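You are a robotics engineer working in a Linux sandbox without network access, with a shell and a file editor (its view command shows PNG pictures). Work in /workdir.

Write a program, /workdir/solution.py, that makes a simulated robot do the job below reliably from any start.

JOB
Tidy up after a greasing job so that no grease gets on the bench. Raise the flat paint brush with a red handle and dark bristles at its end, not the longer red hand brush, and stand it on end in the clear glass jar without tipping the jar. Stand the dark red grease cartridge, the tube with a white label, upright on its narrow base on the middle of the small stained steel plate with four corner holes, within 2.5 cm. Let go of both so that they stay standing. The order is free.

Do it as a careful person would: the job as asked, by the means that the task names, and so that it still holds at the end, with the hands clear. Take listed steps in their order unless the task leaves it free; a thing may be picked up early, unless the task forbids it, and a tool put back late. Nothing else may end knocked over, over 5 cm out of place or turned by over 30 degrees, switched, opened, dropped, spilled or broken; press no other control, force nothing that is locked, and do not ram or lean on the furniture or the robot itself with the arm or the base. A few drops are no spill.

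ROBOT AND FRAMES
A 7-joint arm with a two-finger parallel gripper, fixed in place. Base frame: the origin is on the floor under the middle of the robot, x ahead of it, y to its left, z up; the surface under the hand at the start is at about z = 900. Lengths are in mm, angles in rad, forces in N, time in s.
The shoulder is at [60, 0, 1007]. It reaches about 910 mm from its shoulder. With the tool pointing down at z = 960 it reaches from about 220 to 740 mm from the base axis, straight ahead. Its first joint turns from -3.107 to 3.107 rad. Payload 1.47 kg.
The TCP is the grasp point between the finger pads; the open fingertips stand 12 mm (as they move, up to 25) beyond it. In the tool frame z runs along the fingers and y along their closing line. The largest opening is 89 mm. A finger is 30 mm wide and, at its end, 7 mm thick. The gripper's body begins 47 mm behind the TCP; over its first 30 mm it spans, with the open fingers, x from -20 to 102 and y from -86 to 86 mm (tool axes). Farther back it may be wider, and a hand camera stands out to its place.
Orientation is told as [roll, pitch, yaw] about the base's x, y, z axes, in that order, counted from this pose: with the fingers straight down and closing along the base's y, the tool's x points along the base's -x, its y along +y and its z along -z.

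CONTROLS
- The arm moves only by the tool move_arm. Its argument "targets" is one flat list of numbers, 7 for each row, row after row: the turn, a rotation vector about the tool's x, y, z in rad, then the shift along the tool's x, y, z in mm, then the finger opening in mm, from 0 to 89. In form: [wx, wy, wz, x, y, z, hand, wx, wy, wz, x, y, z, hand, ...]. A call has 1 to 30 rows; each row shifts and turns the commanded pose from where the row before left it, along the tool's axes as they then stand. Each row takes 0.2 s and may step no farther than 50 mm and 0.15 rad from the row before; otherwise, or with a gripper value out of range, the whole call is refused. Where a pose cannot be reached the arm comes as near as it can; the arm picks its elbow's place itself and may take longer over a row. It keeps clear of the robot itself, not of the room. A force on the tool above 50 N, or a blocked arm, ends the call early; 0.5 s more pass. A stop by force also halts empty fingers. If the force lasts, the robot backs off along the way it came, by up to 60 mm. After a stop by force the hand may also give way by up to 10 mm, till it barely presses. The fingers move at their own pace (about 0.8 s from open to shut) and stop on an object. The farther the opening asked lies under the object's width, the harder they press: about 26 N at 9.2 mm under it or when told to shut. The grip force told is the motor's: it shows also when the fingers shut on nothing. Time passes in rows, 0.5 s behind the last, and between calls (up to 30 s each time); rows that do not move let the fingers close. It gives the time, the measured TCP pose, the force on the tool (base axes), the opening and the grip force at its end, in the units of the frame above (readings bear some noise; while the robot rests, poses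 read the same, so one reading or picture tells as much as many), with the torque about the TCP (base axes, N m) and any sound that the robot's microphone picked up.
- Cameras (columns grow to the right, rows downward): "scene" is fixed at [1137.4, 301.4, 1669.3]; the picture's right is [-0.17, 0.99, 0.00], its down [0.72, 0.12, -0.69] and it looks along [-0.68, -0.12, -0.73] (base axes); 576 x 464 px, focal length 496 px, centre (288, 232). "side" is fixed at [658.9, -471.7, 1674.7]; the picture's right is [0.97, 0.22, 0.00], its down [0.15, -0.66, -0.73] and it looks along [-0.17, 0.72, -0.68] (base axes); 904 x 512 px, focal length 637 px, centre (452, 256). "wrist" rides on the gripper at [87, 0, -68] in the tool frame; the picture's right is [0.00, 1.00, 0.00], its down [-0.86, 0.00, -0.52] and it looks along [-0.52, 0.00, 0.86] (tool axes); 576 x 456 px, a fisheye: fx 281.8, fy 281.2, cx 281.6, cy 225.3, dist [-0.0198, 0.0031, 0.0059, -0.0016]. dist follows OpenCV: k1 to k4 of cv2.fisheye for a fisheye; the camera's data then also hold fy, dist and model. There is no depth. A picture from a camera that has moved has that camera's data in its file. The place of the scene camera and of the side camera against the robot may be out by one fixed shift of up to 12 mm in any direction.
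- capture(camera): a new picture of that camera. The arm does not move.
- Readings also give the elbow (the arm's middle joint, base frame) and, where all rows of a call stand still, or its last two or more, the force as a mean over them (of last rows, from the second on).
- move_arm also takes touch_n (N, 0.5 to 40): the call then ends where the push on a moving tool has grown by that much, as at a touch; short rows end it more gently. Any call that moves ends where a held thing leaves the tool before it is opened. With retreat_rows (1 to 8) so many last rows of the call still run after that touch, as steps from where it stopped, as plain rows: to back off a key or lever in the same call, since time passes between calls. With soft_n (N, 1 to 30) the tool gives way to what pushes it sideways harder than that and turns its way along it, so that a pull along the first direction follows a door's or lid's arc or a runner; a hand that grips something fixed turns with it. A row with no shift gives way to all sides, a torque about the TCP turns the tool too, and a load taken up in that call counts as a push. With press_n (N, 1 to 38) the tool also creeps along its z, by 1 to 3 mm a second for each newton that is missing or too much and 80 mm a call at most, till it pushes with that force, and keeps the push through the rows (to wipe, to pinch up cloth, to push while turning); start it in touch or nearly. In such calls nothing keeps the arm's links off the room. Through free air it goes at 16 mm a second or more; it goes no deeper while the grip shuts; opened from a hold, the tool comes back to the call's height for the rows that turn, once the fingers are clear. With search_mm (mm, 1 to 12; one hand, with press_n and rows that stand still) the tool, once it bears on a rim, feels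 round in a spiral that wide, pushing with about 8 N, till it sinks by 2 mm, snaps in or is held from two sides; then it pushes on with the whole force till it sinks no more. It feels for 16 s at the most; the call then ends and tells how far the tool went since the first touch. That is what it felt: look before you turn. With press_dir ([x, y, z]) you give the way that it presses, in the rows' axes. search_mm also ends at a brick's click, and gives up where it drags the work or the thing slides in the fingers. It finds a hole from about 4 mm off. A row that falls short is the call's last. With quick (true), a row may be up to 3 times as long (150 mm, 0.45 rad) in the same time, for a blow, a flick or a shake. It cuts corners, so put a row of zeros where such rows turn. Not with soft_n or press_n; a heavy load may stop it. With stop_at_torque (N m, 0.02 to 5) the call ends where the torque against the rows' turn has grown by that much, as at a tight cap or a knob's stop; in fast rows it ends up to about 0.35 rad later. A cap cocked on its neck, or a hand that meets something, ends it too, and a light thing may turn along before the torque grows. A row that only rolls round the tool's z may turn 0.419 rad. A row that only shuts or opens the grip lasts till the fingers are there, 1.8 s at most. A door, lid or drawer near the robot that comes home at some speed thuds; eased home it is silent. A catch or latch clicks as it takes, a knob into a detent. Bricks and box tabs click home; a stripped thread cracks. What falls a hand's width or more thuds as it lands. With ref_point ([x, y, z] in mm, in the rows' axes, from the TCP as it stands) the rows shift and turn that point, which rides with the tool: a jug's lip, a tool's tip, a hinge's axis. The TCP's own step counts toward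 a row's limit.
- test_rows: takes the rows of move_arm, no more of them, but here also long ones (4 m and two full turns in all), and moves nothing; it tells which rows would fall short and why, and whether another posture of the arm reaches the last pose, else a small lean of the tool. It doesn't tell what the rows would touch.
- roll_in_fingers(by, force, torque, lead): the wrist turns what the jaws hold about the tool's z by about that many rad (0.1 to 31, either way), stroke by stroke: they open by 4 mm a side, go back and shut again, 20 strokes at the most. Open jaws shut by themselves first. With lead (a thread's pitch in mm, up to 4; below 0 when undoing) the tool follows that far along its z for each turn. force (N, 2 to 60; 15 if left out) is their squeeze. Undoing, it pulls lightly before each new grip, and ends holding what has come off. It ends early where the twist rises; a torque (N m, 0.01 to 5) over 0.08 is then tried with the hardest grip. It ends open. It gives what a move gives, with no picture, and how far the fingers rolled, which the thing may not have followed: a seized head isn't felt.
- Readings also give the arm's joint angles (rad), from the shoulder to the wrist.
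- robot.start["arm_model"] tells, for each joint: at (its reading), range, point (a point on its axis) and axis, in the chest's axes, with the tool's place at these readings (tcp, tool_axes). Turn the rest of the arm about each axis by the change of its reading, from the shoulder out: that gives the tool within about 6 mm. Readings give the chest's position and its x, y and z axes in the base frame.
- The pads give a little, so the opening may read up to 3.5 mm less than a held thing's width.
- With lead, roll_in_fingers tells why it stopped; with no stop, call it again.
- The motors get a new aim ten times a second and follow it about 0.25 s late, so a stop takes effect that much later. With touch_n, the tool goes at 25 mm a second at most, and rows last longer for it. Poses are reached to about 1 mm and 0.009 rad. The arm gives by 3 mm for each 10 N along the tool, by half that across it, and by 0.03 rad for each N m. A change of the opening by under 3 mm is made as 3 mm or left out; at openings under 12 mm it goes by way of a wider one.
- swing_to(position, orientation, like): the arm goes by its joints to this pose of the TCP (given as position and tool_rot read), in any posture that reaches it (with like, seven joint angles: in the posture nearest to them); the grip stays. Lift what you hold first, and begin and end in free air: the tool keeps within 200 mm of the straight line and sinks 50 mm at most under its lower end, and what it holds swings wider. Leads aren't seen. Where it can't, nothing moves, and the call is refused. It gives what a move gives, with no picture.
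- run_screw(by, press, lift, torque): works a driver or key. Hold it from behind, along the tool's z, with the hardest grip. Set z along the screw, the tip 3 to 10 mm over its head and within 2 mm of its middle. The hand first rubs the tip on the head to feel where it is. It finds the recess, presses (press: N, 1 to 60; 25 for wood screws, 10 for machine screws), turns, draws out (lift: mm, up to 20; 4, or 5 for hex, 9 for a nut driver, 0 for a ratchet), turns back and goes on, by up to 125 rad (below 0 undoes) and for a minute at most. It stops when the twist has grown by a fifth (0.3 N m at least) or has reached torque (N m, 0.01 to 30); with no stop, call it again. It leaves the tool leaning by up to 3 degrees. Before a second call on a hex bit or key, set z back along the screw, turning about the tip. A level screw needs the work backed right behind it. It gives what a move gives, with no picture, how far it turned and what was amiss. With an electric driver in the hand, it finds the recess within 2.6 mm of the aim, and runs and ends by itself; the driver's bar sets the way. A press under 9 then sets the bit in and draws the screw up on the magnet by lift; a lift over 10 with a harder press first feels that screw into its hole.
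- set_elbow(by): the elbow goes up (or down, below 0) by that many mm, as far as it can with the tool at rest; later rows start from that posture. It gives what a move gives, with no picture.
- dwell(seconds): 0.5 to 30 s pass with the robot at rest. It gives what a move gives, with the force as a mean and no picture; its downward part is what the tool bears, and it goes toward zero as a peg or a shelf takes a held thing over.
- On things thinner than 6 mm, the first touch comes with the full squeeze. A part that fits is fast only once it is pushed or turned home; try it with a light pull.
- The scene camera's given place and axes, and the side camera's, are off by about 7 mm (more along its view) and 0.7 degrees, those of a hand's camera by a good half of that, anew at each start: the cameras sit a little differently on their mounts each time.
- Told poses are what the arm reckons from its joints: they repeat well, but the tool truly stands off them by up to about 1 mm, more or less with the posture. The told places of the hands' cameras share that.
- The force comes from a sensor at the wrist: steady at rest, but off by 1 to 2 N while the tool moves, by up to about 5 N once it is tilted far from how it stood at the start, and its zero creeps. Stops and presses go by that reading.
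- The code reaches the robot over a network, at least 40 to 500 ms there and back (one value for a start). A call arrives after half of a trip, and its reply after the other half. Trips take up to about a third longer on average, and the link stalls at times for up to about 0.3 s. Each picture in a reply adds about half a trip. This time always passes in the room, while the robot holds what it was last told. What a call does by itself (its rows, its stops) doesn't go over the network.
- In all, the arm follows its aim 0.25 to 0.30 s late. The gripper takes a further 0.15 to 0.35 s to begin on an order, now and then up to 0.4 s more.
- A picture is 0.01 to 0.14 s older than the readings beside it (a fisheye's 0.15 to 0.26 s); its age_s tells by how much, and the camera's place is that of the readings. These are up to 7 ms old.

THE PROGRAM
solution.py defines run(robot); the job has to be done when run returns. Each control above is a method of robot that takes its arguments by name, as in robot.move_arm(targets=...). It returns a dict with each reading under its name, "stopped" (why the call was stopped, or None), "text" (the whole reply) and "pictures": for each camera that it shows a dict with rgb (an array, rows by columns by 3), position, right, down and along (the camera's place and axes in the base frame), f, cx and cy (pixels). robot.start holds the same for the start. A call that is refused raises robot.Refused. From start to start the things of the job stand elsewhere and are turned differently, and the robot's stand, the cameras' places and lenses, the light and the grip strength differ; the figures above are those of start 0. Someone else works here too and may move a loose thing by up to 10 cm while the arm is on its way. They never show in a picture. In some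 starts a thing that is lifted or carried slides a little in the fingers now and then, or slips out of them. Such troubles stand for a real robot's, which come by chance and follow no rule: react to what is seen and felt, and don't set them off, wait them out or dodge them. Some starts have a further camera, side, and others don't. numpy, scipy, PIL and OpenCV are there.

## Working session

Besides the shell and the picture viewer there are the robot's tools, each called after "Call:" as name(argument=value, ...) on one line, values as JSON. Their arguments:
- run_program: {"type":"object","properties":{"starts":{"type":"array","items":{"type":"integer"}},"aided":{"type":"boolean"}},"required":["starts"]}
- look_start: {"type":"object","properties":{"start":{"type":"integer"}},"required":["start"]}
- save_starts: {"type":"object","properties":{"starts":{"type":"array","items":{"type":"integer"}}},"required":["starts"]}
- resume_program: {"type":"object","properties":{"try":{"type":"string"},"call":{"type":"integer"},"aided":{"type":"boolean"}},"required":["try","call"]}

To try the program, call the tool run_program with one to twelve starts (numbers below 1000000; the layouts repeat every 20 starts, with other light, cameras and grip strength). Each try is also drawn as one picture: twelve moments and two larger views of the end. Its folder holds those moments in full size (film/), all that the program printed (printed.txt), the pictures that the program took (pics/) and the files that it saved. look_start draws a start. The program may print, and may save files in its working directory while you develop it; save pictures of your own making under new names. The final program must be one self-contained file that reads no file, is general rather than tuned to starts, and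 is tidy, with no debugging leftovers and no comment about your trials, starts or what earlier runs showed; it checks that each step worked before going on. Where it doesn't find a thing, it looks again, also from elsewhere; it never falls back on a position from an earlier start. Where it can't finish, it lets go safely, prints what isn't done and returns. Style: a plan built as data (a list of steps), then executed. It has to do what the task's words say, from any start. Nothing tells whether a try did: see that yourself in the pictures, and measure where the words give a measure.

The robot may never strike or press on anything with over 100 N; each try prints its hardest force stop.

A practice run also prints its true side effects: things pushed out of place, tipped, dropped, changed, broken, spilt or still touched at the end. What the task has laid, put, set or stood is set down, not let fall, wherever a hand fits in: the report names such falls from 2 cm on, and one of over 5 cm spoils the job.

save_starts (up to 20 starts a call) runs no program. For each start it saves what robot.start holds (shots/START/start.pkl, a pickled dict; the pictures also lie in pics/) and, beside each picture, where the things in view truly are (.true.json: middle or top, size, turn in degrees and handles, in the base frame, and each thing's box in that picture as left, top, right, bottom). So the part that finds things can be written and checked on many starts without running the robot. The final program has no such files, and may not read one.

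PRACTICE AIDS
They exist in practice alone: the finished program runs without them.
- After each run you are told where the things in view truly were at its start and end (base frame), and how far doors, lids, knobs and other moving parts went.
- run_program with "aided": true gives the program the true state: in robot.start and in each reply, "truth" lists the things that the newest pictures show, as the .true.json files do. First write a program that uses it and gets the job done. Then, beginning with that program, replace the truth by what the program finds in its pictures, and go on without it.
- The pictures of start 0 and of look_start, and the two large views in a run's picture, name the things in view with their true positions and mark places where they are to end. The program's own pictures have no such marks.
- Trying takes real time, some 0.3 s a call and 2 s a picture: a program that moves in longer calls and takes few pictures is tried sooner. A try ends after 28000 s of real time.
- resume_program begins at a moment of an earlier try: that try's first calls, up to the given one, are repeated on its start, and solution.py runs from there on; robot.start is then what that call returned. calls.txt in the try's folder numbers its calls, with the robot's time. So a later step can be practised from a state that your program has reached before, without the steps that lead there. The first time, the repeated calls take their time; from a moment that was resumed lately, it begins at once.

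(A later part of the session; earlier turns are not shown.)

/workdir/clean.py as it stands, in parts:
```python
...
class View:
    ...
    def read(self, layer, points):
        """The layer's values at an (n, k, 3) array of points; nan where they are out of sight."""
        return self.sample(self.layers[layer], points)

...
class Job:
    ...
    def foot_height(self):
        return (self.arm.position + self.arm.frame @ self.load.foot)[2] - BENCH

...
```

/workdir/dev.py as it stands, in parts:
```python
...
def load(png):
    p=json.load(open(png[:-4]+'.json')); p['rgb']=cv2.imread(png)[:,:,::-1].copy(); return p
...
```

```bash
cd /workdir && sed -n 380,720p clean.py
```

```text
# straight down toward that side by the pitch, and sideways by the roll.

OPEN = 89.0
FINGERS_DOWN = np.diag([1.0, -1.0, -1.0])
TOLD_ZERO = np.diag([-1.0, 1.0, -1.0])
WRIST_BACK, WRIST_OFFSET = 247.0, 76.0
FULL_STRETCH = 644.0
TURN_LIMIT = 3.0
CAMERA_DOWN = 0.54       # the pitch at which the wrist camera looks straight down,
CAMERA_AHEAD = 40.0      # and how far ahead of the TCP it then is
CLEAR = 1190.0           # the hand passes over everything at this height
HAND = np.array([*product((60, 110), (-22, 22), (-55,)), *product((-38, 38), (-50, 0, 50), (-47,)),
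                 *product((-18, 18), (-70, 70), (-35,)), *product((-60,), (-25, 25), (-80,)),
                 *product((-60, 0), (-70, 0, 70), (-150, -250, -320))], float)


def frame_of(attitude):
    return Rotation.from_euler("ZXY", np.multiply(attitude, (1, 1, -1))).as_matrix() @ FINGERS_DOWN


def wrist_of(position, frame):
    return position - WRIST_BACK * frame[:, 2] - SHOULDER


def stretch(position, frame):
    """The least distance from the shoulder that the forearm's end needs for this pose."""
    wrist = wrist_of(position, frame)
    along = wrist @ frame[:, 2]
    return np.hypot(along, np.linalg.norm(wrist - along * frame[:, 2]) - WRIST_OFFSET)


def within_reach(position, frame):
    while stretch(position, frame) > FULL_STRETCH and apart(position, SHOULDER) > 250:
        position = position - 2 * toward(azimuth(position))
    return position


def finger_reach(gap):
    """How far the fingertips stand beyond the TCP."""
    return np.interp(gap, (25, 44, 60, 89), (24, 23.3, 21.3, 12))


# The edges of a fully open finger that the wrist camera sees against the room: their ends and the way out across them.
FINGER_EDGES = [((12, 44.5, 11.6), (-12, 44.5, 11.6), (0, -0.7, 0.7)), ((-15, 45, 8), (-15, 45, -20), (-0.7, -0.7, 0)),
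                ((15, 47.4, 12), (15, 51.4, 12), (0.7, 0, 0.7)), ((15, 52.3, 10), (15, 53.7, -20), (0, 1, 0))]
FINGER_OUTLINE = np.array([np.multiply((point, out), (1, side, 1)) for *ends, out in FINGER_EDGES
                           for point in np.linspace(*ends, 6) for side in (-1, 1)])


def fingers_likeness(view, centre, frame, slack):
    """The fingers are darker than what lies behind them."""
    points, normals = np.moveaxis(FINGER_OUTLINE @ frame.T, 1, 0)
    inner, outer = view.astride(LIGHT, centre[:, None] + points, normals, slack / 4)
    return average(ramp(outer - inner, 0.02, 0.5), unseen=0)


class Arm:
    def __init__(self, robot):
        self.robot = robot
        self.reading = robot.start
        self.opening = OPEN
        self.mount_score, self.mount_error = FAINT, np.zeros(3)
        self.calibrate(robot.start["pictures"]["wrist"])

    @property
    def position(self):
        return np.array(self.reading["position"], float)

    @property
    def frame(self):
        return Rotation.from_euler("xyz", self.reading["tool_rot"]).as_matrix() @ TOLD_ZERO

    @property
    def attitude(self):
        """Its heading is counted the way that the last joint is wound."""
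        heading, roll, pitch = Rotation.from_matrix(self.frame @ FINGERS_DOWN).as_euler("ZXY") * (1, 1, -1)
        wound = azimuth(self.position) - self.reading["joint angles"][6]
        return np.array([wound + wrap(heading - wound), roll, pitch])

    def fingertip_height(self):
        gap = self.reading["finger_gap"]
        corners = np.array(list(product((-15, 15), (-gap / 2 - 7, gap / 2 + 7), (finger_reach(gap),))))
        return (self.position + corners @ self.frame.T)[:, 2].min()

    def clouds(self):
        """Convex clouds of points that cover the gripper's body, its fingers and their links."""
        gap = self.reading["finger_gap"]
        boxes = [((-20, 40), (-40, 40), (-80, -56))]
        for side in (-1, 1):
            boxes.append(((-17, 17), (side * (gap / 2 - 2), side * (gap / 2 + 12)), (-30, finger_reach(gap) + 2)))
            boxes.append(((-18, 18), (side * (gap / 2 + 2), side * (gap / 2 + 32)), (-60, -27)))
        return [self.position + np.array(list(product(*[np.linspace(*span, 5) for span in box]))) @ self.frame.T
                for box in boxes]

    def picture(self, camera):
        return self.robot.capture(camera=camera)["pictures"][camera]

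    def calibrate(self, picture):
        """Learn from the open fingers in a wrist picture how far the camera sits off its told place."""
        def pose_of(errors):
            return self.position - errors @ self.frame.T, self.frame

        view, errors = View(picture), np.array(list(product(np.arange(-20, 21, 2), repeat=3)))
        guess = errors[fingers_likeness(view, *pose_of(errors), 8.0).argmax()]
        score, error = refine(view, fingers_likeness, pose_of, guess, (1.5, 1.5, 1.5))
        if score > self.mount_score:
            self.mount_score, self.mount_error = score, error

    def wrist_view(self):
        """A picture of the wrist camera, from its true place and with the hand blanked out."""
        picture = self.picture("wrist")
        if self.mount_score < 0.7 and self.reading["finger_gap"] > OPEN - 1:
            self.calibrate(picture)
        return View({**picture, "position": picture["position"] + self.frame @ self.mount_error}, self.clouds())

    def move(self, goal, attitude=None, pace=30.0, point=np.zeros(3), touch=None):
        """Take a point of the tool straight to the goal, `pace` mm a row. Tells whether a touch ended the move."""
        start, begin = self.position + self.frame @ point, self.attitude
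        end = begin if attitude is None else np.array(attitude, float)
        if attitude is not None:
            end[0] = azimuth(goal) + wrap(end[0] - azimuth(goal))
        turning = np.linalg.norm(end - begin)
        count = int(max((np.linalg.norm(goal - start) + turning * np.linalg.norm(point)) / pace, turning / 0.09)) + 1
        position, frame, rows = self.position, self.frame, []
        for share in np.arange(1, count + 1) / count:
            next_frame = frame_of(begin + share * (end - begin))
            shift = within_reach(start + share * (goal - start) - next_frame @ point, next_frame) - position
            shift *= min(1.0, 48.0 / (np.linalg.norm(shift) + 1e-9))
            rows.append([*Rotation.from_matrix(frame.T @ next_frame).as_rotvec(), *(frame.T @ shift), self.opening])
            position, frame = position + shift, next_frame
        guard = {"touch_n": touch} if touch else {}
        for first in range(0, count, 30):
            self.reading = self.robot.move_arm(targets=np.ravel(rows[first:first + 30]).tolist(), **guard)
            stopped = self.reading["stopped"]
            if stopped and touch and "as much as was asked" in stopped:
                return True
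            if stopped:
                raise Setback(stopped)
        askew = Rotation.from_matrix(frame.T @ self.frame).magnitude()
        if np.linalg.norm(self.position - position) > 12 or askew > 0.12:
            raise Setback("the arm fell short of its pose")
        return False

    def rise(self, height):
        if self.position[2] < height - 5:
            self.move(at_height(self.position, height))

    def grip(self, opening):
        self.opening = float(opening)
        self.reading = self.robot.move_arm(targets=[0.0] * 6 + [self.opening])

    def fly(self, goal, attitude):
        """Go high over the bench to a pose; where the arm is twisted, bring the elbow back on top."""
        joints = self.reading["joint angles"]
        twisted = max(abs(joints[2]), abs(joints[4])) > 0.5
        self.rise(CLEAR + 60 * twisted)
        if twisted:
            frame = frame_of(attitude)
            try:
                self.reading = self.robot.swing_to(
                    position=within_reach(at_height(goal, CLEAR + 60), frame).tolist(),
                    orientation=Rotation.from_matrix(frame @ TOLD_ZERO).as_euler("xyz").tolist(),
                    like=[float(azimuth(goal)), 0, 0, 1.7, 0, 1.0, 0])
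            except self.robot.Refused:
                print("the arm keeps its posture")
        self.move(goal, attitude)


# ---------------------------------------------------------------- the job

# What is stood on what, the heights over the bench of that floor, of its foot on the way there and of its foot at the
# last check, and how it leans, and rests off centre at the height of a rim, when it is let go.
Stand = namedtuple("Stand", "load base floor hover entry lean rest")
ON_PLATE = Stand("cartridge", "plate", PLATE_TOP, 18.0, 18.0, 0.0, 0.0)
IN_JAR = Stand("brush", "jar", JAR_FLOOR, JAR_HEIGHT + 22, 50.0, 0.08, 22.0)
STANDS = {stand.base: stand for stand in (ON_PLATE, IN_JAR)}

# Where the wrist camera looks from, counted from the thing: outward from the robot and round it.
VANTAGES = {"brush": (0, 0), "jar": (0, 0), "plate": (0, 0), "cartridge": (-100, -140)}
CHECK_VANTAGES = (-90, -150), (-90, 150), (60, -170), (-180, 0)
SWEEP = [SHOULDER + reach * toward(angle) for reach, angle in product((520, 700), np.arange(-0.5, 1.9, 0.45))]
OBSTACLES = {"jar": (JAR_RADIUS, JAR_HEIGHT), "cartridge": (TUBE[0], 195.0)}
MAX_ROLL = 0.28
HIGHEST_PITCH = np.pi / 2 + 0.2


@dataclass
class Load:
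    """What the fingers hold: its pose and the gripped point in the tool frame, and where it was taken from."""
    name: str
    shape: Shape
    centre: np.ndarray
    frame: np.ndarray
    pivot: np.ndarray
    origin: np.ndarray
    attitude: np.ndarray
    slide: np.ndarray
    first_fit: np.ndarray = None

    def poses(self, slides):
        """For rows of shifts along its length, the closing line and across both, and a turn about the closing line."""
        turn = Rotation.from_rotvec(slides[:, 3:] * (0, 1, 0)).as_matrix()
        frames = turn @ self.frame
        shifts = np.einsum("nij,nj->ni", frames, slides[:, :3])
        return self.pivot + turn @ (self.centre - self.pivot) + shifts, frames

    @property
    def pose(self):
        centre, frame = self.poses(self.slide[None])
        return centre[0], frame[0]

    @property
    def foot(self):
        centre, frame = self.pose
        return centre + self.shape.hold.foot * frame[:, 0]

    @property
    def upright_pitch(self):
        down = self.foot - self.pose[0]
        return np.arctan2(-down[0], down[2])


class Job:
    def __init__(self, robot):
        self.arm = Arm(robot)
        self.cameras = [camera for camera in robot.start["pictures"] if camera != "wrist"]
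        self.known = {}          # the newest fix of each thing
        self.located = set()     # the things that the wrist camera has found
        self.sighted = {}        # where each fixed camera last saw it
        self.load = None
        self.heading = None      # of the hand, where the load is set down
        views = {camera: View(robot.start["pictures"][camera]) for camera in self.cameras}
        for name in SHAPES:
            for fix in self.leads(name, views)[:1]:
                self.known[name] = fix

    # ------------------------------------------------------------ looking

    def fixed_views(self):
        return {camera: View(self.arm.picture(camera)) for camera in self.cameras}

    def leads(self, name, views):
        """Where the fixed cameras suggest that a thing is, likeliest first."""
        fixes = []
        for camera, view in views.items():
            found = search(view, SHAPES[name])
            fixes += found
            if found and found[0].score >= found[0].shape.sure:
                self.sighted[name, camera] = found[0].centre

        def support(fix):
            others = [other.score for other in fixes if other is not fix and apart(other.centre, fix.centre) < 60]
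            return fix.score + 0.3 * max(others, default=0)

        return sorted(fixes, key=support, reverse=True)

    def look_at(self, place, vantage=(0, 0)):
        """A picture from high over a place."""
        over = place + vantage[0] * toward(azimuth(place)) + vantage[1] * toward(azimuth(place) + np.pi / 2)
        heading = azimuth(over)
        self.arm.fly(at_height(over - CAMERA_AHEAD * toward(heading), CLEAR), (heading, 0, CAMERA_DOWN))
        return self.arm.wrist_view()

    def past(self, view, centre, frame, shape):
        """The same wrist picture with a thing blanked out."""
        return View(view.picture, [*self.arm.clouds(), rod_cloud(centre, frame, shape.hold)])

    def make_out(self, name, view, place, radius):
        """Find a thing in a wrist picture. A stand may be partly hidden by the thing that belongs on it."""
        if name not in STANDS:
            return spot(view, name, place, radius)
        thing = self.known.get(STANDS[name].load)
        if thing and not self.load:
            view = self.past(view, thing.centre, thing.frame, thing.shape)
        fix = spot(view, name, place, radius)
        return self.known[name] if not fix and name in self.located and still_there(view, self.known[name]) else fix

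    def places_to_look(self, name):
        if name in self.known:
            yield self.known[name].centre
        yield from (fix.centre for fix in self.leads(name, self.fixed_views())[:3])
        yield from SWEEP

    def locate(self, name):
        """Find a thing with the wrist camera, from right over it."""
        for place in self.places_to_look(name):
            for _ in range(2):
                fix = self.make_out(name, self.look_at(place, VANTAGES[name]), place, 260)
                if not fix:
                    break
                if apart(fix.centre, place) < 60:
                    self.known[name] = fix
                    self.located.add(name)
                    print(f"the {name} is at {fix.centre.round()} (match {fix.score:.2f})")
                    return
                place = fix.centre
        raise Missing(f"the {name} is not to be seen")

    def has_moved(self, name, view):
        """Whether the wrist camera or a fixed one now sees the thing in another place."""
        place = self.known[name].centre
        fix = spot(view, name, place, 130)
        if fix:
            return apart(fix.centre, place) > 12
        moved = False
        for camera, fixed in self.fixed_views().items():
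            fix = spot(fixed, name, place, 130)
            if fix:
                before = self.sighted.get((name, camera))
                moved |= apart(fix.centre, place) > 50 or (before is not None and apart(fix.centre, before) > 12)
                self.sighted[name, camera] = fix.centre
        return moved

    # ------------------------------------------------------------ choosing poses

    def awkwardness(self, position, attitude, spared, room):
        """Grows where a pose is beyond reach, cramps the arm, or leaves less room than that beside other things."""
        frame = frame_of(attitude)
        hand = position + HAND @ frame.T
        cost = max(0, stretch(position, frame) - FULL_STRETCH + 4) / 3
        cost += max(0, 400 - np.linalg.norm(wrist_of(position, frame))) / 100
        for name, (radius, height) in OBSTACLES.items():
            if name in self.known and name not in spared:
                free = np.maximum(apart(hand, self.known[name].centre) - radius, hand[:, 2] - BENCH - height)
                cost += 2 * max(0, 1 - free.min() / room)
        return cost

    def plan_grasp(self, name, stand):
        """The TCP's place and the attitude for taking a thing, leaning no more than is needed."""
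        fix = self.known[name]
        hold, length = fix.shape.hold, fix.frame[:, 0]
        target = fix.centre + hold.place * length
        outward = azimuth(target)
        places = [target, target + 25 * UP]
        if fix.shape.upright:
            # The lean has to serve at the stand too. For a large one the camera goes inward, so as not to look
            # along the thing.
            depth = 0.0
            places.append(at_height(self.known[stand.base].centre, target[2] + 25))
            attitudes = [(outward, 0, pitch) for pitch in np.arange(0, 0.09, 0.02)]
            attitudes += [(outward + turn, 0, -pitch) for turn in (-2.7, 2.7) for pitch in np.arange(0.1, 0.9, 0.02)]
```

```bash
cd /workdir && sed -n 720,1060p clean.py
```

```text
            attitudes += [(outward + turn, 0, -pitch) for turn in (-2.7, 2.7) for pitch in np.arange(0.1, 0.9, 0.02)]
        else:
            depth = finger_reach(hold.opening) - fix.shape.height
            heading = outward + np.clip(wrap(bearing(-hold.foot * length) - outward), -TURN_LIMIT, TURN_LIMIT)
            attitudes = list(product([heading], np.linspace(-1, 1, 15) * MAX_ROLL, np.linspace(-0.4, 0.48, 23)))

        def cost(attitude):
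            turned = [np.add(attitude, (azimuth(place) - outward, 0, 0)) for place in places]
            worst = max(self.awkwardness(place - depth * frame_of(there)[:, 2], there, [name], 12)
                        for place, there in zip(places, turned))
            return worst + 2 * abs(attitude[1]) + abs(attitude[2])

        attitude = min(attitudes, key=cost)
        return target - depth * frame_of(attitude)[:, 2], attitude

    def plan_heading(self, stand):
        """The hand's heading for standing the load: a level hand comes in from the side where the load lay."""
        load, base = self.load, self.known[stand.base].centre
        outward = azimuth(base)
        if load.shape.upright:
            turns, liked = np.arange(-2.7, 2.71, 0.1), wrap(load.attitude[0] - azimuth(load.origin))
        else:
            turns = np.outer((-1, 1), np.arange(0.95, 1.6, 0.1)).ravel()
            liked = np.copysign(1.15, wrap(outward - azimuth(load.origin)))

        def cost(turn):
            attitude = outward + turn, 0, load.upright_pitch
            position = at_height(base, BENCH + stand.entry) - frame_of(attitude) @ load.foot
            return self.awkwardness(position, attitude, [load.name, stand.base], 80) + 0.3 * abs(turn - liked)

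        return outward + min(turns, key=cost)

    # ------------------------------------------------------------ taking

    def reach_for(self, name, stand):
        """Bring the open fingers round a thing, following it if it is moved meanwhile."""
        arm, confirmed = self.arm, False
        for _ in range(5):
            fix = self.known[name]
            position, attitude = self.plan_grasp(name, stand)
            over = position - 85 * frame_of(attitude)[:, 2] if fix.shape.upright else position + 100 * UP
            if apart(arm.position, over) > 25 or abs(wrap(arm.attitude[0] - attitude[0])) > 0.3:
                arm.rise(over[2] + 40)
                arm.move(at_height(over, arm.position[2]), attitude)
            arm.opening = fix.shape.hold.opening
            arm.move(over, attitude, pace=20)
            seen = spot(arm.wrist_view(), name, fix.centre, 130)
            if seen:
                self.known[name] = seen
            elif not confirmed:
                self.locate(name)
                confirmed = alike(self.known[name], fix)
                continue
            if not alike(self.known[name], fix):
                continue
            if self.lower_onto(self.known[name], *self.plan_grasp(name, stand), over):
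                return
            print(f"the {name} is not between the fingers")
            confirmed = False
            arm.move(over, pace=15)
        raise Setback(f"the fingers did not get round the {name}")

    def lower_onto(self, fix, position, attitude, over):
        """Go down by feel; tells whether the thing then is between the fingers."""
        arm, hold = self.arm, fix.shape.hold
        if fix.shape.upright:
            arm.move(position + 0.8 * (over - position), attitude, pace=10)
            if arm.move(position, attitude, pace=5, touch=3):
                return False
        else:
            arm.move(position + 60 * UP, attitude, pace=10)
            if not arm.move(position - 12 * UP, attitude, pace=4, touch=3):
                arm.move(position)       # the thing overhangs the bench's edge
            if arm.fingertip_height() > BENCH + 9:
                return False
            ease = finger_reach(hold.width) - finger_reach(hold.opening) + 0.8 - 9 * abs(attitude[1])
            arm.move(arm.position + ease * UP)
        return still_there(arm.wrist_view(), fix)

    def pick_up(self, name):
        arm, fix = self.arm, self.known[name]
        hold = fix.shape.hold
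        arm.grip(0)
        # The closing fingers have centred the thing and squared it up.
        closing = arm.frame.T @ unit(arm.frame[:, 1] * FLAT)
        pivot = arm.frame.T @ (fix.centre + hold.place * fix.frame[:, 0] - arm.position)
        pivot -= closing * pivot[1] / closing[1]
        length = unit(arm.frame.T @ fix.frame[:, 0] * (1, 0, 1))
        frame = np.column_stack([length, (0, 1, 0), np.cross(length, (0, 1, 0))])
        self.load = Load(name, fix.shape, pivot - hold.place * length, frame, pivot,
                         origin=arm.position, attitude=arm.attitude, slide=np.zeros(4))
        self.look_at_load()
        self.carry(arm.position + 18 * UP, pace=5)

    def feel_load(self):
        """Whether the fingers squeeze the load; where they seem not to, they are shut once more."""
        def squeezing():
            reading = self.arm.reading
            return abs(reading["finger_gap"] - self.load.shape.hold.width) < 9 and reading["gripper_force"] > 5

        if not squeezing():
            print("   G", self.arm.reading["finger_gap"], self.arm.reading["gripper_force"], end="")
            self.arm.grip(0)
            print("   G", self.arm.reading["finger_gap"], self.arm.reading["gripper_force"])
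        return squeezing()

    def carry(self, *pose, **how):
        touched = self.arm.move(*pose, **how)
        if not self.feel_load():
            raise Setback(f"the {self.load.name} slipped out")
        return touched

    def look_at_load(self):
        """Measure how the load has slid since it was gripped. Gives the picture with the load blanked out."""
        def pose_of(slides):
            centre, frame = load.poses(slides)
            return arm.position + centre @ arm.frame.T, arm.frame @ frame

        arm, load = self.arm, self.load
        view = arm.wrist_view()
        if load.first_fit is None:
            guess, spreads = load.slide, [(4, 1.5, 3, 0.06)]
        else:
            # One picture hardly tells a slide along a load from one across it; what hangs upright slides along.
            sideways = 0.0 if load.shape.upright else 3.0
            guess, spreads = load.first_fit + load.slide, [(3, 1.5, sideways, 0.05), (14, 1.5, 2.5 * sideways, 0.2)]
        score, fit = max((refine(view, load.shape.hold.likeness, pose_of, guess, spread, 2 + spread[0] / 3)
                          for spread in spreads), key=lambda found: found[0])
        if score < FAINT or not self.feel_load():
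            raise Setback(f"the {load.name} does not sit in the fingers")
        if load.first_fit is None:
            load.first_fit = fit
        load.slide = (fit - load.first_fit) * (1, 0, 1, 1)
        print(f"   L{score:.2f} {load.slide[0]:.0f},{load.slide[2]:.0f},{load.slide[3]:.2f}", end="")
        centre, frame = pose_of(load.slide[None])
        return self.past(view, centre[0], frame[0], load.shape)

    # ------------------------------------------------------------ standing

    def foot_height(self):
        return (self.arm.position + self.arm.frame @ self.load.foot)[2] - BENCH

    def carry_low(self, place, heading, height):
        """Take an upright load slowly across the bench, and higher if it meets something."""
        load = self.load
        for lift in (height, height + 8, height + 90):
            self.carry(self.arm.position + max(0, lift - self.foot_height()) * UP, pace=8)
            if not self.carry(at_height(place, BENCH + lift), (heading, 0, load.upright_pitch),
                              pace=5, point=load.foot, touch=4):
                return
            self.look_at_load()
        raise Setback(f"the {load.name}'s way is blocked")

    def view_from_beside(self, stand):
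        """Stop short of the stand, where the wrist camera sees it past the load; tells whether it was seen."""
        arm, load, base = self.arm, self.load, self.known[stand.base].centre
        away = unit((load.origin - base) * FLAT)
        beside = base + min(130 if load.shape.upright else 160, apart(load.origin, base)) * away
        if load.shape.upright:
            self.carry_low(beside, azimuth(beside) + load.attitude[0] - azimuth(load.origin), stand.hover)
        else:
            heading = min(bearing(away) + np.array([-1, 1]) * np.pi / 2, key=lambda a: abs(wrap(a - azimuth(base))))
            self.carry(arm.position + max(0, BENCH + JAR_HEIGHT + 40 - arm.position[2]) * UP, pace=15)
            pitch = max(CAMERA_DOWN, load.attitude[2])
            dip = -(frame_of((0, 0, pitch)) @ load.foot)[2]
            self.carry(at_height(beside + 30 * toward(heading), BENCH + JAR_HEIGHT + 30 + max(dip, 20)),
                       (heading, 0, pitch), pace=20)
        fix = self.make_out(stand.base, self.look_at_load(), base, 130)
        print("   beside", fix and round(fix.score, 2))
        if fix and apart(fix.centre, base) > 7:
            self.known[stand.base] = fix
        return bool(fix)

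    def aim_foot(self, stand, height, leaning=False, **how):
        """Put the load's foot over the stand at a height: upright and in the middle, or as it is to be let go."""
        pitch = min(self.load.upright_pitch - leaning * stand.lean, HIGHEST_PITCH)
        lean = self.load.upright_pitch - pitch
        if lean > stand.lean + 0.1:
            raise Setback(f"the {self.load.name} has turned too far in the fingers")
        offset = stand.rest - (JAR_HEIGHT - JAR_FLOOR) * np.tan(lean) if leaning and stand.rest else 0.0
        goal = at_height(self.known[stand.base].centre + offset * toward(self.heading), BENCH + height)
        return self.carry(goal, (self.heading, 0, pitch), point=self.load.foot, **how)

    def bring_to(self, stand):
        """Bring the load upright to just over where it is to stand, following that if it is moved meanwhile."""
        load = self.load
        for attempt in range(4):
            if not self.view_from_beside(stand) and attempt:
                break
            self.heading = self.plan_heading(stand)
            if load.shape.upright:
                self.carry_low(self.known[stand.base].centre, self.heading, stand.hover)
            else:
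                self.aim_foot(stand, JAR_HEIGHT + 25, pace=20)
                self.look_at_load()
                self.aim_foot(stand, max(stand.hover, 40), pace=10)
            touched = self.aim_foot(stand, stand.entry, pace=4, touch=2.5)
            if not touched and not self.has_moved(stand.base, self.look_at_load()):
                return
            print(f"the {stand.base} is not under the {load.name}")
            if not load.shape.upright:
                self.carry(self.arm.position + (JAR_HEIGHT + 30 - self.foot_height()) * UP, pace=10)
        raise Setback(f"the {load.name} did not get to the {stand.base}")

    def set_down(self, stand):
        """Lower the load until the stand bears it."""
        for touch in (1.5, 2.5, 3.5):
            self.aim_foot(stand, stand.floor + 12, leaning=True, pace=4, touch=4)
            pitch = self.load.upright_pitch
            f0 = self.arm.reading["ft_force"][2]
            touched = self.aim_foot(stand, stand.floor - 22, leaning=True, pace=2.5, touch=touch)
            self.look_at_load()
            print("   foot", touched, round(self.foot_height(), 1), "F", f0, self.arm.reading["ft_force"][2])
            if touched and self.foot_height() < stand.floor + 11 and abs(self.load.upright_pitch - pitch) < 0.06:
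                return
        raise Setback(f"the {stand.base} does not bear the {self.load.name}")

    def let_go(self):
        """Open, draw the fingers back the way that they point, and rise."""
        arm = self.arm
        arm.grip(min(OPEN, self.load.shape.hold.width + 35))
        self.load = None
        level = abs(arm.frame[2, 2]) < 0.5
        arm.move(arm.position - (140 if level else 70) * unit(arm.frame[:, 2] - 0.1 * level * UP), pace=12)
        arm.opening = OPEN
        arm.rise(CLEAR)

    def recover(self):
        """After a setback: put back what is still held, and get the open hand clear."""
        arm, load = self.arm, self.load
        if load and self.feel_load():
            if apart(arm.position, load.origin) > 10:
                lift = 25 + abs(load.slide[0]) if load.shape.upright else JAR_HEIGHT + 50
                arm.rise(load.origin[2] + lift + (0 if load.shape.upright else 100))
                arm.move(load.origin + lift * UP, load.attitude, pace=12)
            arm.move(load.origin - 5 * UP, load.attitude, pace=4, touch=2.5)
        if load:
            self.let_go()
        arm.rise(CLEAR)
        arm.grip(OPEN)

    # ------------------------------------------------------------ checking the outcome

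    def check_cartridge(self):
        for vantage in CHECK_VANTAGES:
            place = self.known["plate"].centre
            view = self.look_at(place, vantage)
            tube = spot(view, "cartridge", place, 130)
            if not tube:
                continue
            self.known["cartridge"] = tube
            if not tube.shape.upright:
                raise Setback("the cartridge has fallen over")
            plate = self.make_out("plate", view, place, 130)
            if plate:
                self.known["plate"] = plate
                off = apart(tube.centre, plate.centre)
                print(f"the cartridge stands {off:.0f} mm from the middle of the plate ({tube.score:.2f} {plate.score:.2f})")
                if off > 17:
                    raise Setback("the cartridge is off the middle of the plate")
                return
        raise Setback("the cartridge is not seen standing on the plate")

    def check_brush(self):
        for vantage in CHECK_VANTAGES:
            place = self.known["jar"].centre
            score, off = fit_brush_in_jar(self.look_at(place, vantage), place)
            print("   in jar", round(score, 2), round(off))
            if score > 0.6 and off < JAR_RADIUS:
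                print("the brush stands in the jar")
                return
        raise Setback("the brush is not seen standing in the jar")


# ---------------------------------------------------------------- the plan

Goal = namedtuple("Goal", "title steps check")

PLAN = [
    Goal("stand the grease cartridge on the middle of the steel plate", [
        (Job.locate, "cartridge"),
        (Job.locate, "plate"),
        (Job.reach_for, "cartridge", ON_PLATE),
        (Job.pick_up, "cartridge"),
        (Job.bring_to, ON_PLATE),
        (Job.set_down, ON_PLATE),
        (Job.let_go,),
    ], Job.check_cartridge),
    Goal("stand the paint brush in the glass jar", [
        (Job.locate, "jar"),
        (Job.locate, "brush"),
        (Job.reach_for, "brush", IN_JAR),
        (Job.pick_up, "brush"),
        (Job.bring_to, IN_JAR),
        (Job.set_down, IN_JAR),
        (Job.let_go,),
    ], Job.check_brush),
]


def execute(job, steps):
    """Run steps in their order. Gives the setback that ended them, or None."""
    try:
        for action, *arguments in steps:
            action(job, *arguments)
    except (Setback, job.arm.robot.Refused) as setback:
        print("setback:", setback)
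        return setback
    return None


def pursue(job, goal):
    for _ in range(6):
        setback = execute(job, [*goal.steps, (goal.check,)])
        if not setback:
            return
        if execute(job, [(Job.recover,)]):
            execute(job, [(Job.recover,)])
        if isinstance(setback, Missing):
            return


def run(robot):
    job = Job(robot)
    undone = PLAN
    for _ in range(2):
        for goal in undone:
            pursue(job, goal)
        undone = [goal for goal in PLAN if execute(job, [(goal.check,)])]
        if not undone:
            print("both stand as they should")
            return
    for goal in undone:
        print("not done:", goal.title)
```

```bash
cd /workdir && cp clean.py debug_v2.py && python - <<'EOF'
s = open('clean.py').read()
def rep(a, b=''):
    global s
    assert s.count(a) == 1, (a, s.count(a))
    s = s.replace(a, b)
rep('''            print("   G", self.arm.reading["finger_gap"], self.arm.reading["gripper_force"], end="")\n''')
rep('''            print("   G", self.arm.reading["finger_gap"], self.arm.reading["gripper_force"])\n''')
rep('''        print(f"   L{score:.2f} {load.slide[0]:.0f},{load.slide[2]:.0f},{load.slide[3]:.2f}", end="")\n''')
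rep('''        print("   beside", fix and round(fix.score, 2))\n''')
rep('''            f0 = self.arm.reading["ft_force"][2]\n''')
rep('''            print("   foot", touched, round(self.foot_height(), 1), "F", f0, self.arm.reading["ft_force"][2])\n''')
rep('''            print("   in jar", round(score, 2), round(off))\n''')
rep(''' ({tube.score:.2f} {plate.score:.2f})''')
rep('''print(f"the {name} is at {fix.centre.round()} (match {fix.score:.2f})")''', '''print(f"the {name} is at {fix.centre.round()}")''')
open('clean.py', 'w').write(s)
EOF
awk 'length > 120 {print FILENAME": "FNR": "length}' clean.py
python -m pyflakes clean.py 2>&1 | head; grep -n "print(" clean.py
python - <<'EOF'
import ast, re, collections
src = open('/workdir/clean.py').read()
tree = ast.parse(src)
names = set()
for n in ast.walk(tree):
    if isinstance(n, (ast.FunctionDef, ast.ClassDef)): names.add(n.name)
    if isinstance(n, ast.Name) and isinstance(n.ctx, ast.Store): names.add(n.id)
    if isinstance(n, ast.Attribute) and isinstance(n.ctx, ast.Store): names.add(n.attr)
    if isinstance(n, ast.alias): names.add(n.asname or n.name)
    if isinstance(n, ast.arg): names.add(n.arg)
print([n for n in sorted(names) if len(re.findall(r'\b'+re.escape(n)+r'\b', src)) < 2])
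EOF
grep -n -i -E "trial|start [0-9]|earlier|debug|open\(|truth" clean.py; cp clean.py solution.py
```

```text
python3.13: No module named pyflakes
544:                print("the arm keeps its posture")
673:                    print(f"the {name} is at {fix.centre.round()}")
777:            print(f"the {name} is not between the fingers")
915:            print(f"the {stand.base} is not under the {load.name}")
971:                print(f"the cartridge stands {off:.0f} mm from the middle of the plate")
982:                print("the brush stands in the jar")
1019:        print("setback:", setback)
1043:            print("both stand as they should")
1046:        print("not done:", goal.title)
['run']
```

View /workdir/start0/pics/000_side.png

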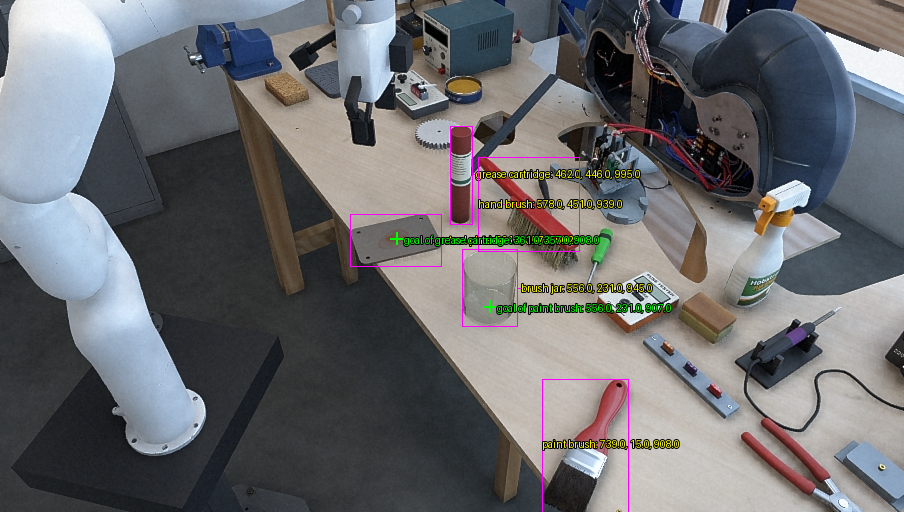

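Call:
run_program(starts=[100,101,102,103,104,105,106,107,108,109], aided=false)

```text
start 100: the program ran to its end; ended at 186 s after 68 calls; force stops 0; side effects: none; picture: runs/018_start100/film.png
truly, at the start (base frame, mm): paint brush middle [739.0, 15.0, 908.0], turned -107.0 degrees; brush jar middle [556.0, 231.0, 945.0], turned -72.0 degrees; grease cartridge middle [462.0, 446.0, 995.0], turned -124.0 degrees; steel plate middle [361.0, 357.0, 902.0], turned -148.0 degrees
truly, at the end (base frame, mm): paint brush middle [553.0, 257.0, 1014.0], turned -88.0 degrees; brush jar middle [554.0, 232.0, 945.0], turned -73.0 degrees; grease cartridge middle [360.0, 358.0, 1000.0], turned -123.0 degrees; steel plate middle [361.0, 357.0, 902.0], turned -148.0 degrees; test key middle [770.0, 261.0, 930.0], slid to -0.0 (shut 0.0, open 2.0)
truly, parts that move: test key slides from 0 (shut) to 2 (open) mm: -0 at the start, -0 to -0 on the way, -0 at the end; flux remover bottle trigger turns from 0 (shut) to 20 (open) degrees: -0 at the start, -0 to -0 on the way, -0 at the end
the cartridge is at [461. 445. 995.]
the plate is at [360. 358. 905.]
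the cartridge stands 3 mm from the middle of the plate
the jar is at [553. 232. 945.]
the brush is at [738.  18. 908.]
the brush stands in the jar
the cartridge stands 5 mm from the middle of the plate
the brush stands in the jar
both stand as they should

start 101: the program ran to its end; ended at 259 s after 127 calls; force stops 0; side effects: none; picture: runs/018_start101/film.png
truly, at the start (base frame, mm): paint brush middle [683.0, 115.0, 908.0], turned -176.0 degrees; brush jar middle [543.0, 211.0, 945.0], turned -10.0 degrees; grease cartridge middle [254.0, 465.0, 995.0], turned 160.0 degrees; steel plate middle [346.0, 388.0, 902.0], turned 37.0 degrees
truly, at the end (base frame, mm): paint brush middle [545.0, 185.0, 999.0], turned 91.0 degrees; brush jar middle [544.0, 218.0, 945.0], turned -2.0 degrees; grease cartridge middle [345.0, 387.0, 1000.0], turned 147.0 degrees; steel plate middle [346.0, 388.0, 902.0], turned 37.0 degrees; hand brush middle [614.0, 416.0, 939.0], turned -45.0 degrees
truly, parts that move: servo horn turns from -70 (shut) to 70 (open) degrees: 22 at the start, 22 to 22 on the way, 22 at the end; sweep key slides from 0 (shut) to 2 (open) mm: -0 at the start, -0 to -0 on the way, -0 at the end; servo dial turns from 0 (shut) to 120 (open) degrees: 0 at the start, 0 to 0 on the way, 0 at the end; servo tester switch slides from 0 (shut) to 10 (open) mm: 0 at the start, 0 to 0 on the way, 0 at the end; test key slides from 0 (shut) to 2 (open) mm: -0 at the start, -0 to -0 on the way, -0 at the end; flux remover bottle trigger turns from 0 (shut) to 20 (open) degrees: -0 at the start, -0 to -0 on the way, -0 at the end
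the cartridge is at [255. 466. 995.]
the plate is at [348. 390. 905.]
the cartridge stands 4 mm from the middle of the plate
the jar is at [547. 214. 945.]
the brush is at [687. 115. 908.]
the brush is not between the fingers
setback: stopped in row 4: the held thing left the tool; the commanded pose is now the measured one
the jar is at [546. 213. 945.]
the brush is at [775.  55. 908.]
setback: stopped in row 4: the held thing left the tool; the commanded pose is now the measured one
the jar is at [544. 212. 945.]
the brush is at [776.  53. 908.]
the brush stands in the jar
the cartridge stands 2 mm from the middle of the plate
the brush stands in the jar
both stand as they should

start 102: the program ran to its end; ended at 176 s after 68 calls; force stops 0; side effects: none; picture: runs/018_start102/film.png
truly, at the start (base frame, mm): paint brush middle [655.0, 111.0, 908.0], turned 157.0 degrees; brush jar middle [450.0, 180.0, 945.0], turned 74.0 degrees; grease cartridge middle [244.0, 402.0, 995.0], turned 62.0 degrees; steel plate middle [254.0, 522.0, 902.0], turned 131.0 degrees; hand brush middle [543.0, 416.0, 939.0], turned -45.0 degrees
truly, at the end (base frame, mm): paint brush middle [452.0, 206.0, 1014.0], turned -90.0 degrees; brush jar middle [452.0, 183.0, 945.0], turned 73.0 degrees; grease cartridge middle [256.0, 521.0, 1000.0], turned 63.0 degrees; steel plate middle [254.0, 522.0, 902.0], turned 131.0 degrees
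truly, parts that move: servo horn turns from -70 (shut) to 70 (open) degrees: 22 at the start, 22 to 22 on the way, 22 at the end; sweep key slides from 0 (shut) to 2 (open) mm: -0 at the start, -0 to -0 on the way, -0 at the end; servo dial turns from 0 (shut) to 120 (open) degrees: 0 at the start, 0 to 0 on the way, 0 at the end; servo tester switch slides from 0 (shut) to 10 (open) mm: 0 at the start, 0 to 0 on the way, 0 at the end; test key slides from 0 (shut) to 2 (open) mm: -0 at the start, -0 to -0 on the way, -0 at the end; flux remover bottle trigger turns from 0 (shut) to 20 (open) degrees: -0 at the start, -0 to -0 on the way, -0 at the end
the cartridge is at [246. 401. 995.]
the plate is at [256. 523. 905.]
the cartridge stands 2 mm from the middle of the plate
the jar is at [454. 181. 945.]
the brush is at [658. 109. 908.]
the brush stands in the jar
the cartridge stands 2 mm from the middle of the plate
the brush stands in the jar
both stand as they should

start 103: the program ran to its end; ended at 222 s after 78 calls; force stops 0; side effects: none; picture: runs/018_start103/film.png
truly, at the start (base frame, mm): paint brush middle [698.0, 48.0, 908.0], turned -41.0 degrees; brush jar middle [571.0, 288.0, 945.0], turned 75.0 degrees; grease cartridge middle [242.0, 540.0, 995.0], turned -161.0 degrees; steel plate middle [368.0, 354.0, 902.0], turned 152.0 degrees
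truly, at the end (base frame, mm): paint brush middle [566.0, 315.0, 1014.0], turned -85.0 degrees; brush jar middle [568.0, 290.0, 945.0], turned 74.0 degrees; grease cartridge middle [364.0, 354.0, 1000.0], turned 177.0 degrees; steel plate middle [368.0, 354.0, 902.0], turned 152.0 degrees; test key middle [770.0, 261.0, 930.0], slid to -0.0 (shut 0.0, open 2.0); hand brush middle [578.0, 451.0, 939.0], turned -45.0 degrees; fuse tester middle [792.0, 283.0, 916.0], turned -45.0 degrees; spare fuse middle [838.0, 195.0, 918.0], turned -45.0 degrees; spare fuse middle [870.0, 163.0, 918.0], turned -45.0 degrees
truly, parts that move: servo horn turns from -70 (shut) to 70 (open) degrees: 22 at the start, 22 to 22 on the way, 22 at the end; sweep key slides from 0 (shut) to 2 (open) mm: -0 at the start, -0 to -0 on the way, -0 at the end; servo dial turns from 0 (shut) to 120 (open) degrees: 0 at the start, 0 to 0 on the way, 0 at the end; servo tester switch slides from 0 (shut) to 10 (open) mm: 0 at the start, 0 to 0 on the way, 0 at the end; output key slides from 0 (shut) to 2 (open) mm: -0 at the start, -0 to -0 on the way, -0 at the end; test key slides from 0 (shut) to 2 (open) mm: -0 at the start, -0 to -0 on the way, -0 at the end; flux remover bottle trigger turns from 0 (shut) to 20 (open) degrees: -0 at the start, -0 to -0 on the way, -0 at the end
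the cartridge is at [241. 541. 995.]
the plate is at [365. 357. 905.]
the cartridge stands 7 mm from the middle of the plate
the jar is at [568. 290. 945.]
the brush is at [697.  51. 908.]
the brush is not between the fingers
the brush stands in the jar
the cartridge stands 6 mm from the middle of the plate
the brush stands in the jar
both stand as they should

start 104: the program ran to its end; ended at 188 s after 69 calls; force stops 0; side effects: none; picture: runs/018_start104/film.png
truly, at the start (base frame, mm): paint brush middle [640.0, 38.0, 908.0], turned -76.0 degrees; brush jar middle [480.0, 220.0, 945.0], turned 53.0 degrees; grease cartridge middle [104.0, 557.0, 995.0], turned -24.0 degrees; steel plate middle [255.0, 401.0, 902.0], turned -121.0 degrees
truly, at the end (base frame, mm): paint brush middle [480.0, 246.0, 1014.0], turned -85.0 degrees; brush jar middle [481.0, 221.0, 945.0], turned 53.0 degrees; grease cartridge middle [258.0, 401.0, 1000.0], turned -46.0 degrees; steel plate middle [255.0, 401.0, 902.0], turned -121.0 degrees; test key middle [735.0, 226.0, 930.0], slid to -0.0 (shut 0.0, open 2.0); hand brush middle [543.0, 416.0, 939.0], turned -45.0 degrees
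truly, parts that move: servo horn turns from -70 (shut) to 70 (open) degrees: 22 at the start, 22 to 22 on the way, 22 at the end; sweep key slides from 0 (shut) to 2 (open) mm: -0 at the start, -0 to -0 on the way, -0 at the end; servo tester switch slides from 0 (shut) to 10 (open) mm: 0 at the start, 0 to 0 on the way, 0 at the end; servo dial turns from 0 (shut) to 120 (open) degrees: 0 at the start, 0 to 0 on the way, 0 at the end; supply switch slides from 0 (shut) to 10 (open) mm: -0 at the start, -0 to -0 on the way, -0 at the end; voltage dial turns from 0 (shut) to 120 (open) degrees: 0 at the start, 0 to 0 on the way, 0 at the end; test key slides from 0 (shut) to 2 (open) mm: -0 at the start, -0 to -0 on the way, -0 at the end; flux remover bottle trigger turns from 0 (shut) to 20 (open) degrees: -0 at the start, -0 to -0 on the way, -0 at the end
the cartridge is at [105. 558. 995.]
the plate is at [259. 404. 905.]
the cartridge stands 3 mm from the middle of the plate
the jar is at [482. 221. 945.]
the brush is at [641.  39. 908.]
the brush stands in the jar
the cartridge stands 1 mm from the middle of the plate
the brush stands in the jar
both stand as they should

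start 105: the program ran to its end; ended at 273 s after 118 calls; force stops 0; side effects: none; picture: runs/018_start105/film.png
truly, at the start (base frame, mm): paint brush middle [704.0, 46.0, 908.0], turned 80.0 degrees; brush jar middle [534.0, 292.0, 945.0], turned -7.0 degrees; grease cartridge middle [295.0, 596.0, 995.0], turned 38.0 degrees; steel plate middle [356.0, 348.0, 902.0], turned 152.0 degrees; hand brush middle [578.0, 451.0, 939.0], turned -45.0 degrees
truly, at the end (base frame, mm): paint brush middle [531.0, 317.0, 1014.0], turned -83.0 degrees; brush jar middle [533.0, 297.0, 945.0], turned -6.0 degrees; grease cartridge middle [354.0, 349.0, 1000.0], turned 19.0 degrees; steel plate middle [356.0, 348.0, 902.0], turned 152.0 degrees; test key middle [770.0, 261.0, 930.0], slid to -0.0 (shut 0.0, open 2.0); hand brush middle [578.0, 451.0, 939.0], turned -45.0 degrees; fuse tester middle [792.0, 283.0, 916.0], turned -45.0 degrees; spare fuse middle [838.0, 195.0, 918.0], turned -45.0 degrees
truly, parts that move: servo horn turns from -70 (shut) to 70 (open) degrees: 22 at the start, 22 to 22 on the way, 22 at the end; sweep key slides from 0 (shut) to 2 (open) mm: -0 at the start, -0 to -0 on the way, -0 at the end; servo dial turns from 0 (shut) to 120 (open) degrees: 0 at the start, 0 to 0 on the way, 0 at the end; servo tester switch slides from 0 (shut) to 10 (open) mm: 0 at the start, 0 to 0 on the way, 0 at the end; output key slides from 0 (shut) to 2 (open) mm: -0 at the start, -0 to -0 on the way, -0 at the end; supply switch slides from 0 (shut) to 10 (open) mm: -0 at the start, -0 to -0 on the way, -0 at the end; test key slides from 0 (shut) to 2 (open) mm: -0 at the start, -0 to -0 on the way, -0 at the end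; flux remover bottle trigger turns from 0 (shut) to 20 (open) degrees: -0 at the start, -0 to -0 on the way, -0 at the end
the cartridge is at [296. 597. 995.]
the plate is at [356. 350. 905.]
the cartridge is at [297. 597. 995.]
the cartridge stands 6 mm from the middle of the plate
the jar is at [533. 292. 945.]
the brush is at [705.  47. 908.]
setback: stopped in row 22: the held thing left the tool; the commanded pose is now the measured one
the jar is at [532. 293. 945.]
the brush is at [805.  88. 908.]
setback: stopped in row 6: the held thing left the tool; the commanded pose is now the measured one
the jar is at [535. 292. 945.]
the brush is at [789.  96. 908.]
the brush stands in the jar
the cartridge stands 5 mm from the middle of the plate
the brush stands in the jar
both stand as they should

start 106: the program ran to its end; ended at 198 s after 78 calls; force stops 0; side effects: none; picture: runs/018_start106/film.png
truly, at the start (base frame, mm): paint brush middle [713.0, -53.0, 908.0], turned -90.0 degrees; brush jar middle [606.0, 93.0, 945.0], turned 88.0 degrees; grease cartridge middle [238.0, 446.0, 995.0], turned -172.0 degrees; steel plate middle [322.0, 266.0, 902.0], turned -167.0 degrees; hand brush middle [543.0, 345.0, 939.0], turned -45.0 degrees; test key middle [735.0, 155.0, 930.0], slid to -0.0 (shut 0.0, open 2.0)
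truly, at the end (base frame, mm): paint brush middle [611.0, 117.0, 1014.0], turned -103.0 degrees; brush jar middle [606.0, 93.0, 945.0], turned 88.0 degrees; grease cartridge middle [321.0, 266.0, 1000.0], turned 165.0 degrees; steel plate middle [322.0, 266.0, 902.0], turned -167.0 degrees; test key middle [735.0, 155.0, 930.0], slid to -0.0 (shut 0.0, open 2.0); spare fuse middle [803.0, 89.0, 918.0], turned -45.0 degrees; fuse tester middle [757.0, 177.0, 916.0], turned -45.0 degrees; spare fuse middle [834.0, 57.0, 918.0], turned -45.0 degrees
truly, parts that move: test key slides from 0 (shut) to 2 (open) mm: -0 at the start, -0 to -0 on the way, -0 at the end; servo horn turns from -70 (shut) to 70 (open) degrees: 22 at the start, 22 to 22 on the way, 22 at the end; sweep key slides from 0 (shut) to 2 (open) mm: -0 at the start, -0 to -0 on the way, -0 at the end; servo dial turns from 0 (shut) to 120 (open) degrees: 0 at the start, 0 to 0 on the way, 0 at the end; servo tester switch slides from 0 (shut) to 10 (open) mm: 0 at the start, 0 to 0 on the way, 0 at the end; flux remover bottle trigger turns from 0 (shut) to 20 (open) degrees: -0 at the start, -0 to -0 on the way, -0 at the end; brass insert slides from 0 (shut) to 6 (open) mm: 0 at the start, 0 to 0 on the way, 0 at the end
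the cartridge is at [236. 446. 995.]
the plate is at [322. 269. 905.]
the cartridge stands 3 mm from the middle of the plate
the jar is at [605.  93. 945.]
the brush is at [713. -50. 908.]
the brush is not between the fingers
the brush stands in the jar
the cartridge stands 3 mm from the middle of the plate
the brush stands in the jar
both stand as they should

start 107: the program ran to its end; ended at 166 s after 68 calls; force stops 0; side effects: none; picture: runs/018_start107/film.png
truly, at the start (base frame, mm): paint brush middle [741.0, -17.0, 908.0], turned 45.0 degrees; brush jar middle [501.0, 181.0, 945.0], turned 122.0 degrees; grease cartridge middle [351.0, 456.0, 995.0], turned 62.0 degrees; steel plate middle [380.0, 306.0, 902.0], turned 162.0 degrees
truly, at the end (base frame, mm): paint brush middle [500.0, 208.0, 1014.0], turned -91.0 degrees; brush jar middle [500.0, 183.0, 945.0], turned 123.0 degrees; grease cartridge middle [382.0, 306.0, 1000.0], turned 49.0 degrees; steel plate middle [380.0, 306.0, 902.0], turned 162.0 degrees
truly, parts that move: servo horn turns from -70 (shut) to 70 (open) degrees: 22 at the start, 22 to 22 on the way, 22 at the end; sweep key slides from 0 (shut) to 2 (open) mm: -0 at the start, -0 to -0 on the way, -0 at the end; servo dial turns from 0 (shut) to 120 (open) degrees: 0 at the start, 0 to 0 on the way, 0 at the end; test key slides from 0 (shut) to 2 (open) mm: -0 at the start, -0 to -0 on the way, -0 at the end; flux remover bottle trigger turns from 0 (shut) to 20 (open) degrees: -0 at the start, -0 to -0 on the way, -0 at the end
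the cartridge is at [353. 457. 995.]
the plate is at [382. 308. 905.]
the cartridge stands 3 mm from the middle of the plate
the jar is at [501. 183. 945.]
the brush is at [742. -16. 908.]
the brush stands in the jar
the cartridge stands 3 mm from the middle of the plate
the brush stands in the jar
both stand as they should

start 108: the program ran to its end; ended at 175 s after 70 calls; force stops 0; side effects: none; picture: runs/018_start108/film.png
truly, at the start (base frame, mm): paint brush middle [622.0, 167.0, 908.0], turned -28.0 degrees; brush jar middle [471.0, 304.0, 945.0], turned -90.0 degrees; grease cartridge middle [180.0, 763.0, 995.0], turned 81.0 degrees; steel plate middle [283.0, 487.0, 902.0], turned 36.0 degrees; hand brush middle [543.0, 486.0, 939.0], turned -45.0 degrees
truly, at the end (base frame, mm): paint brush middle [465.0, 333.0, 1014.0], turned -78.0 degrees; brush jar middle [470.0, 307.0, 945.0], turned -93.0 degrees; grease cartridge middle [283.0, 490.0, 1000.0], turned 65.0 degrees; steel plate middle [283.0, 487.0, 902.0], turned 36.0 degrees; test key middle [735.0, 297.0, 930.0], slid to -0.0 (shut 0.0, open 2.0); hand brush middle [543.0, 486.0, 939.0], turned -45.0 degrees
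truly, parts that move: servo horn turns from -70 (shut) to 70 (open) degrees: 22 at the start, 22 to 22 on the way, 22 at the end; sweep key slides from 0 (shut) to 2 (open) mm: -0 at the start, -0 to -0 on the way, -0 at the end; servo dial turns from 0 (shut) to 120 (open) degrees: 0 at the start, 0 to 0 on the way, 0 at the end; servo tester switch slides from 0 (shut) to 10 (open) mm: 0 at the start, 0 to 0 on the way, 0 at the end; output key slides from 0 (shut) to 2 (open) mm: -0 at the start, -0 to -0 on the way, -0 at the end; supply switch slides from 0 (shut) to 10 (open) mm: -0 at the start, -0 to -0 on the way, -0 at the end; voltage dial turns from 0 (shut) to 120 (open) degrees: 0 at the start, 0 to 0 on the way, 0 at the end; test key slides from 0 (shut) to 2 (open) mm: -0 at the start, -0 to -0 on the way, -0 at the end
the cartridge is at [181. 765. 995.]
the plate is at [283. 489. 905.]
the cartridge stands 5 mm from the middle of the plate
the jar is at [472. 307. 945.]
the brush is at [625. 168. 908.]
the brush stands in the jar
the cartridge stands 5 mm from the middle of the plate
the brush stands in the jar
both stand as they should

start 109: the program ran to its end; ended at 180 s after 69 calls; force stops 0; side effects: none; picture: runs/018_start109/film.png
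truly, at the start (base frame, mm): paint brush middle [732.0, 75.0, 908.0], turned -37.0 degrees; brush jar middle [559.0, 260.0, 945.0], turned 41.0 degrees; grease cartridge middle [130.0, 560.0, 995.0], turned 80.0 degrees; steel plate middle [293.0, 439.0, 902.0], turned -41.0 degrees
truly, at the end (base frame, mm): paint brush middle [560.0, 286.0, 1014.0], turned -86.0 degrees; brush jar middle [561.0, 263.0, 945.0], turned 44.0 degrees; grease cartridge middle [297.0, 441.0, 1000.0], turned 59.0 degrees; steel plate middle [293.0, 439.0, 902.0], turned -41.0 degrees; test key middle [735.0, 226.0, 930.0], slid to -0.0 (shut 0.0, open 2.0); hand brush middle [543.0, 416.0, 939.0], turned -45.0 degrees; fuse tester middle [757.0, 248.0, 916.0], turned -45.0 degrees; spare fuse middle [803.0, 159.0, 918.0], turned -45.0 degrees; spare fuse middle [834.0, 128.0, 918.0], turned -45.0 degrees; screwdriver middle [687.0, 336.0, 910.0], turned -100.0 degrees; spare fuse middle [866.0, 96.0, 918.0], turned -45.0 degrees
truly, parts that move: servo horn turns from -70 (shut) to 70 (open) degrees: 22 at the start, 22 to 22 on the way, 22 at the end; sweep key slides from 0 (shut) to 2 (open) mm: -0 at the start, -0 to -0 on the way, -0 at the end; servo dial turns from 0 (shut) to 120 (open) degrees: 0 at the start, 0 to 0 on the way, 0 at the end; servo tester switch slides from 0 (shut) to 10 (open) mm: 0 at the start, 0 to 0 on the way, 0 at the end; output key slides from 0 (shut) to 2 (open) mm: -0 at the start, -0 to -0 on the way, -0 at the end; supply switch slides from 0 (shut) to 10 (open) mm: -0 at the start, -0 to -0 on the way, -0 at the end; voltage dial turns from 0 (shut) to 120 (open) degrees: 0 at the start, 0 to 0 on the way, 0 at the end; test key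 slides from 0 (shut) to 2 (open) mm: -0 at the start, -0 to -0 on the way, -0 at the end
the cartridge is at [132. 563. 995.]
the plate is at [298. 443. 905.]
the cartridge stands 6 mm from the middle of the plate
the jar is at [560. 262. 945.]
the brush is at [736.  76. 908.]
the brush stands in the jar
the cartridge stands 6 mm from the middle of the plate
the brush stands in the jar
both stand as they should
```

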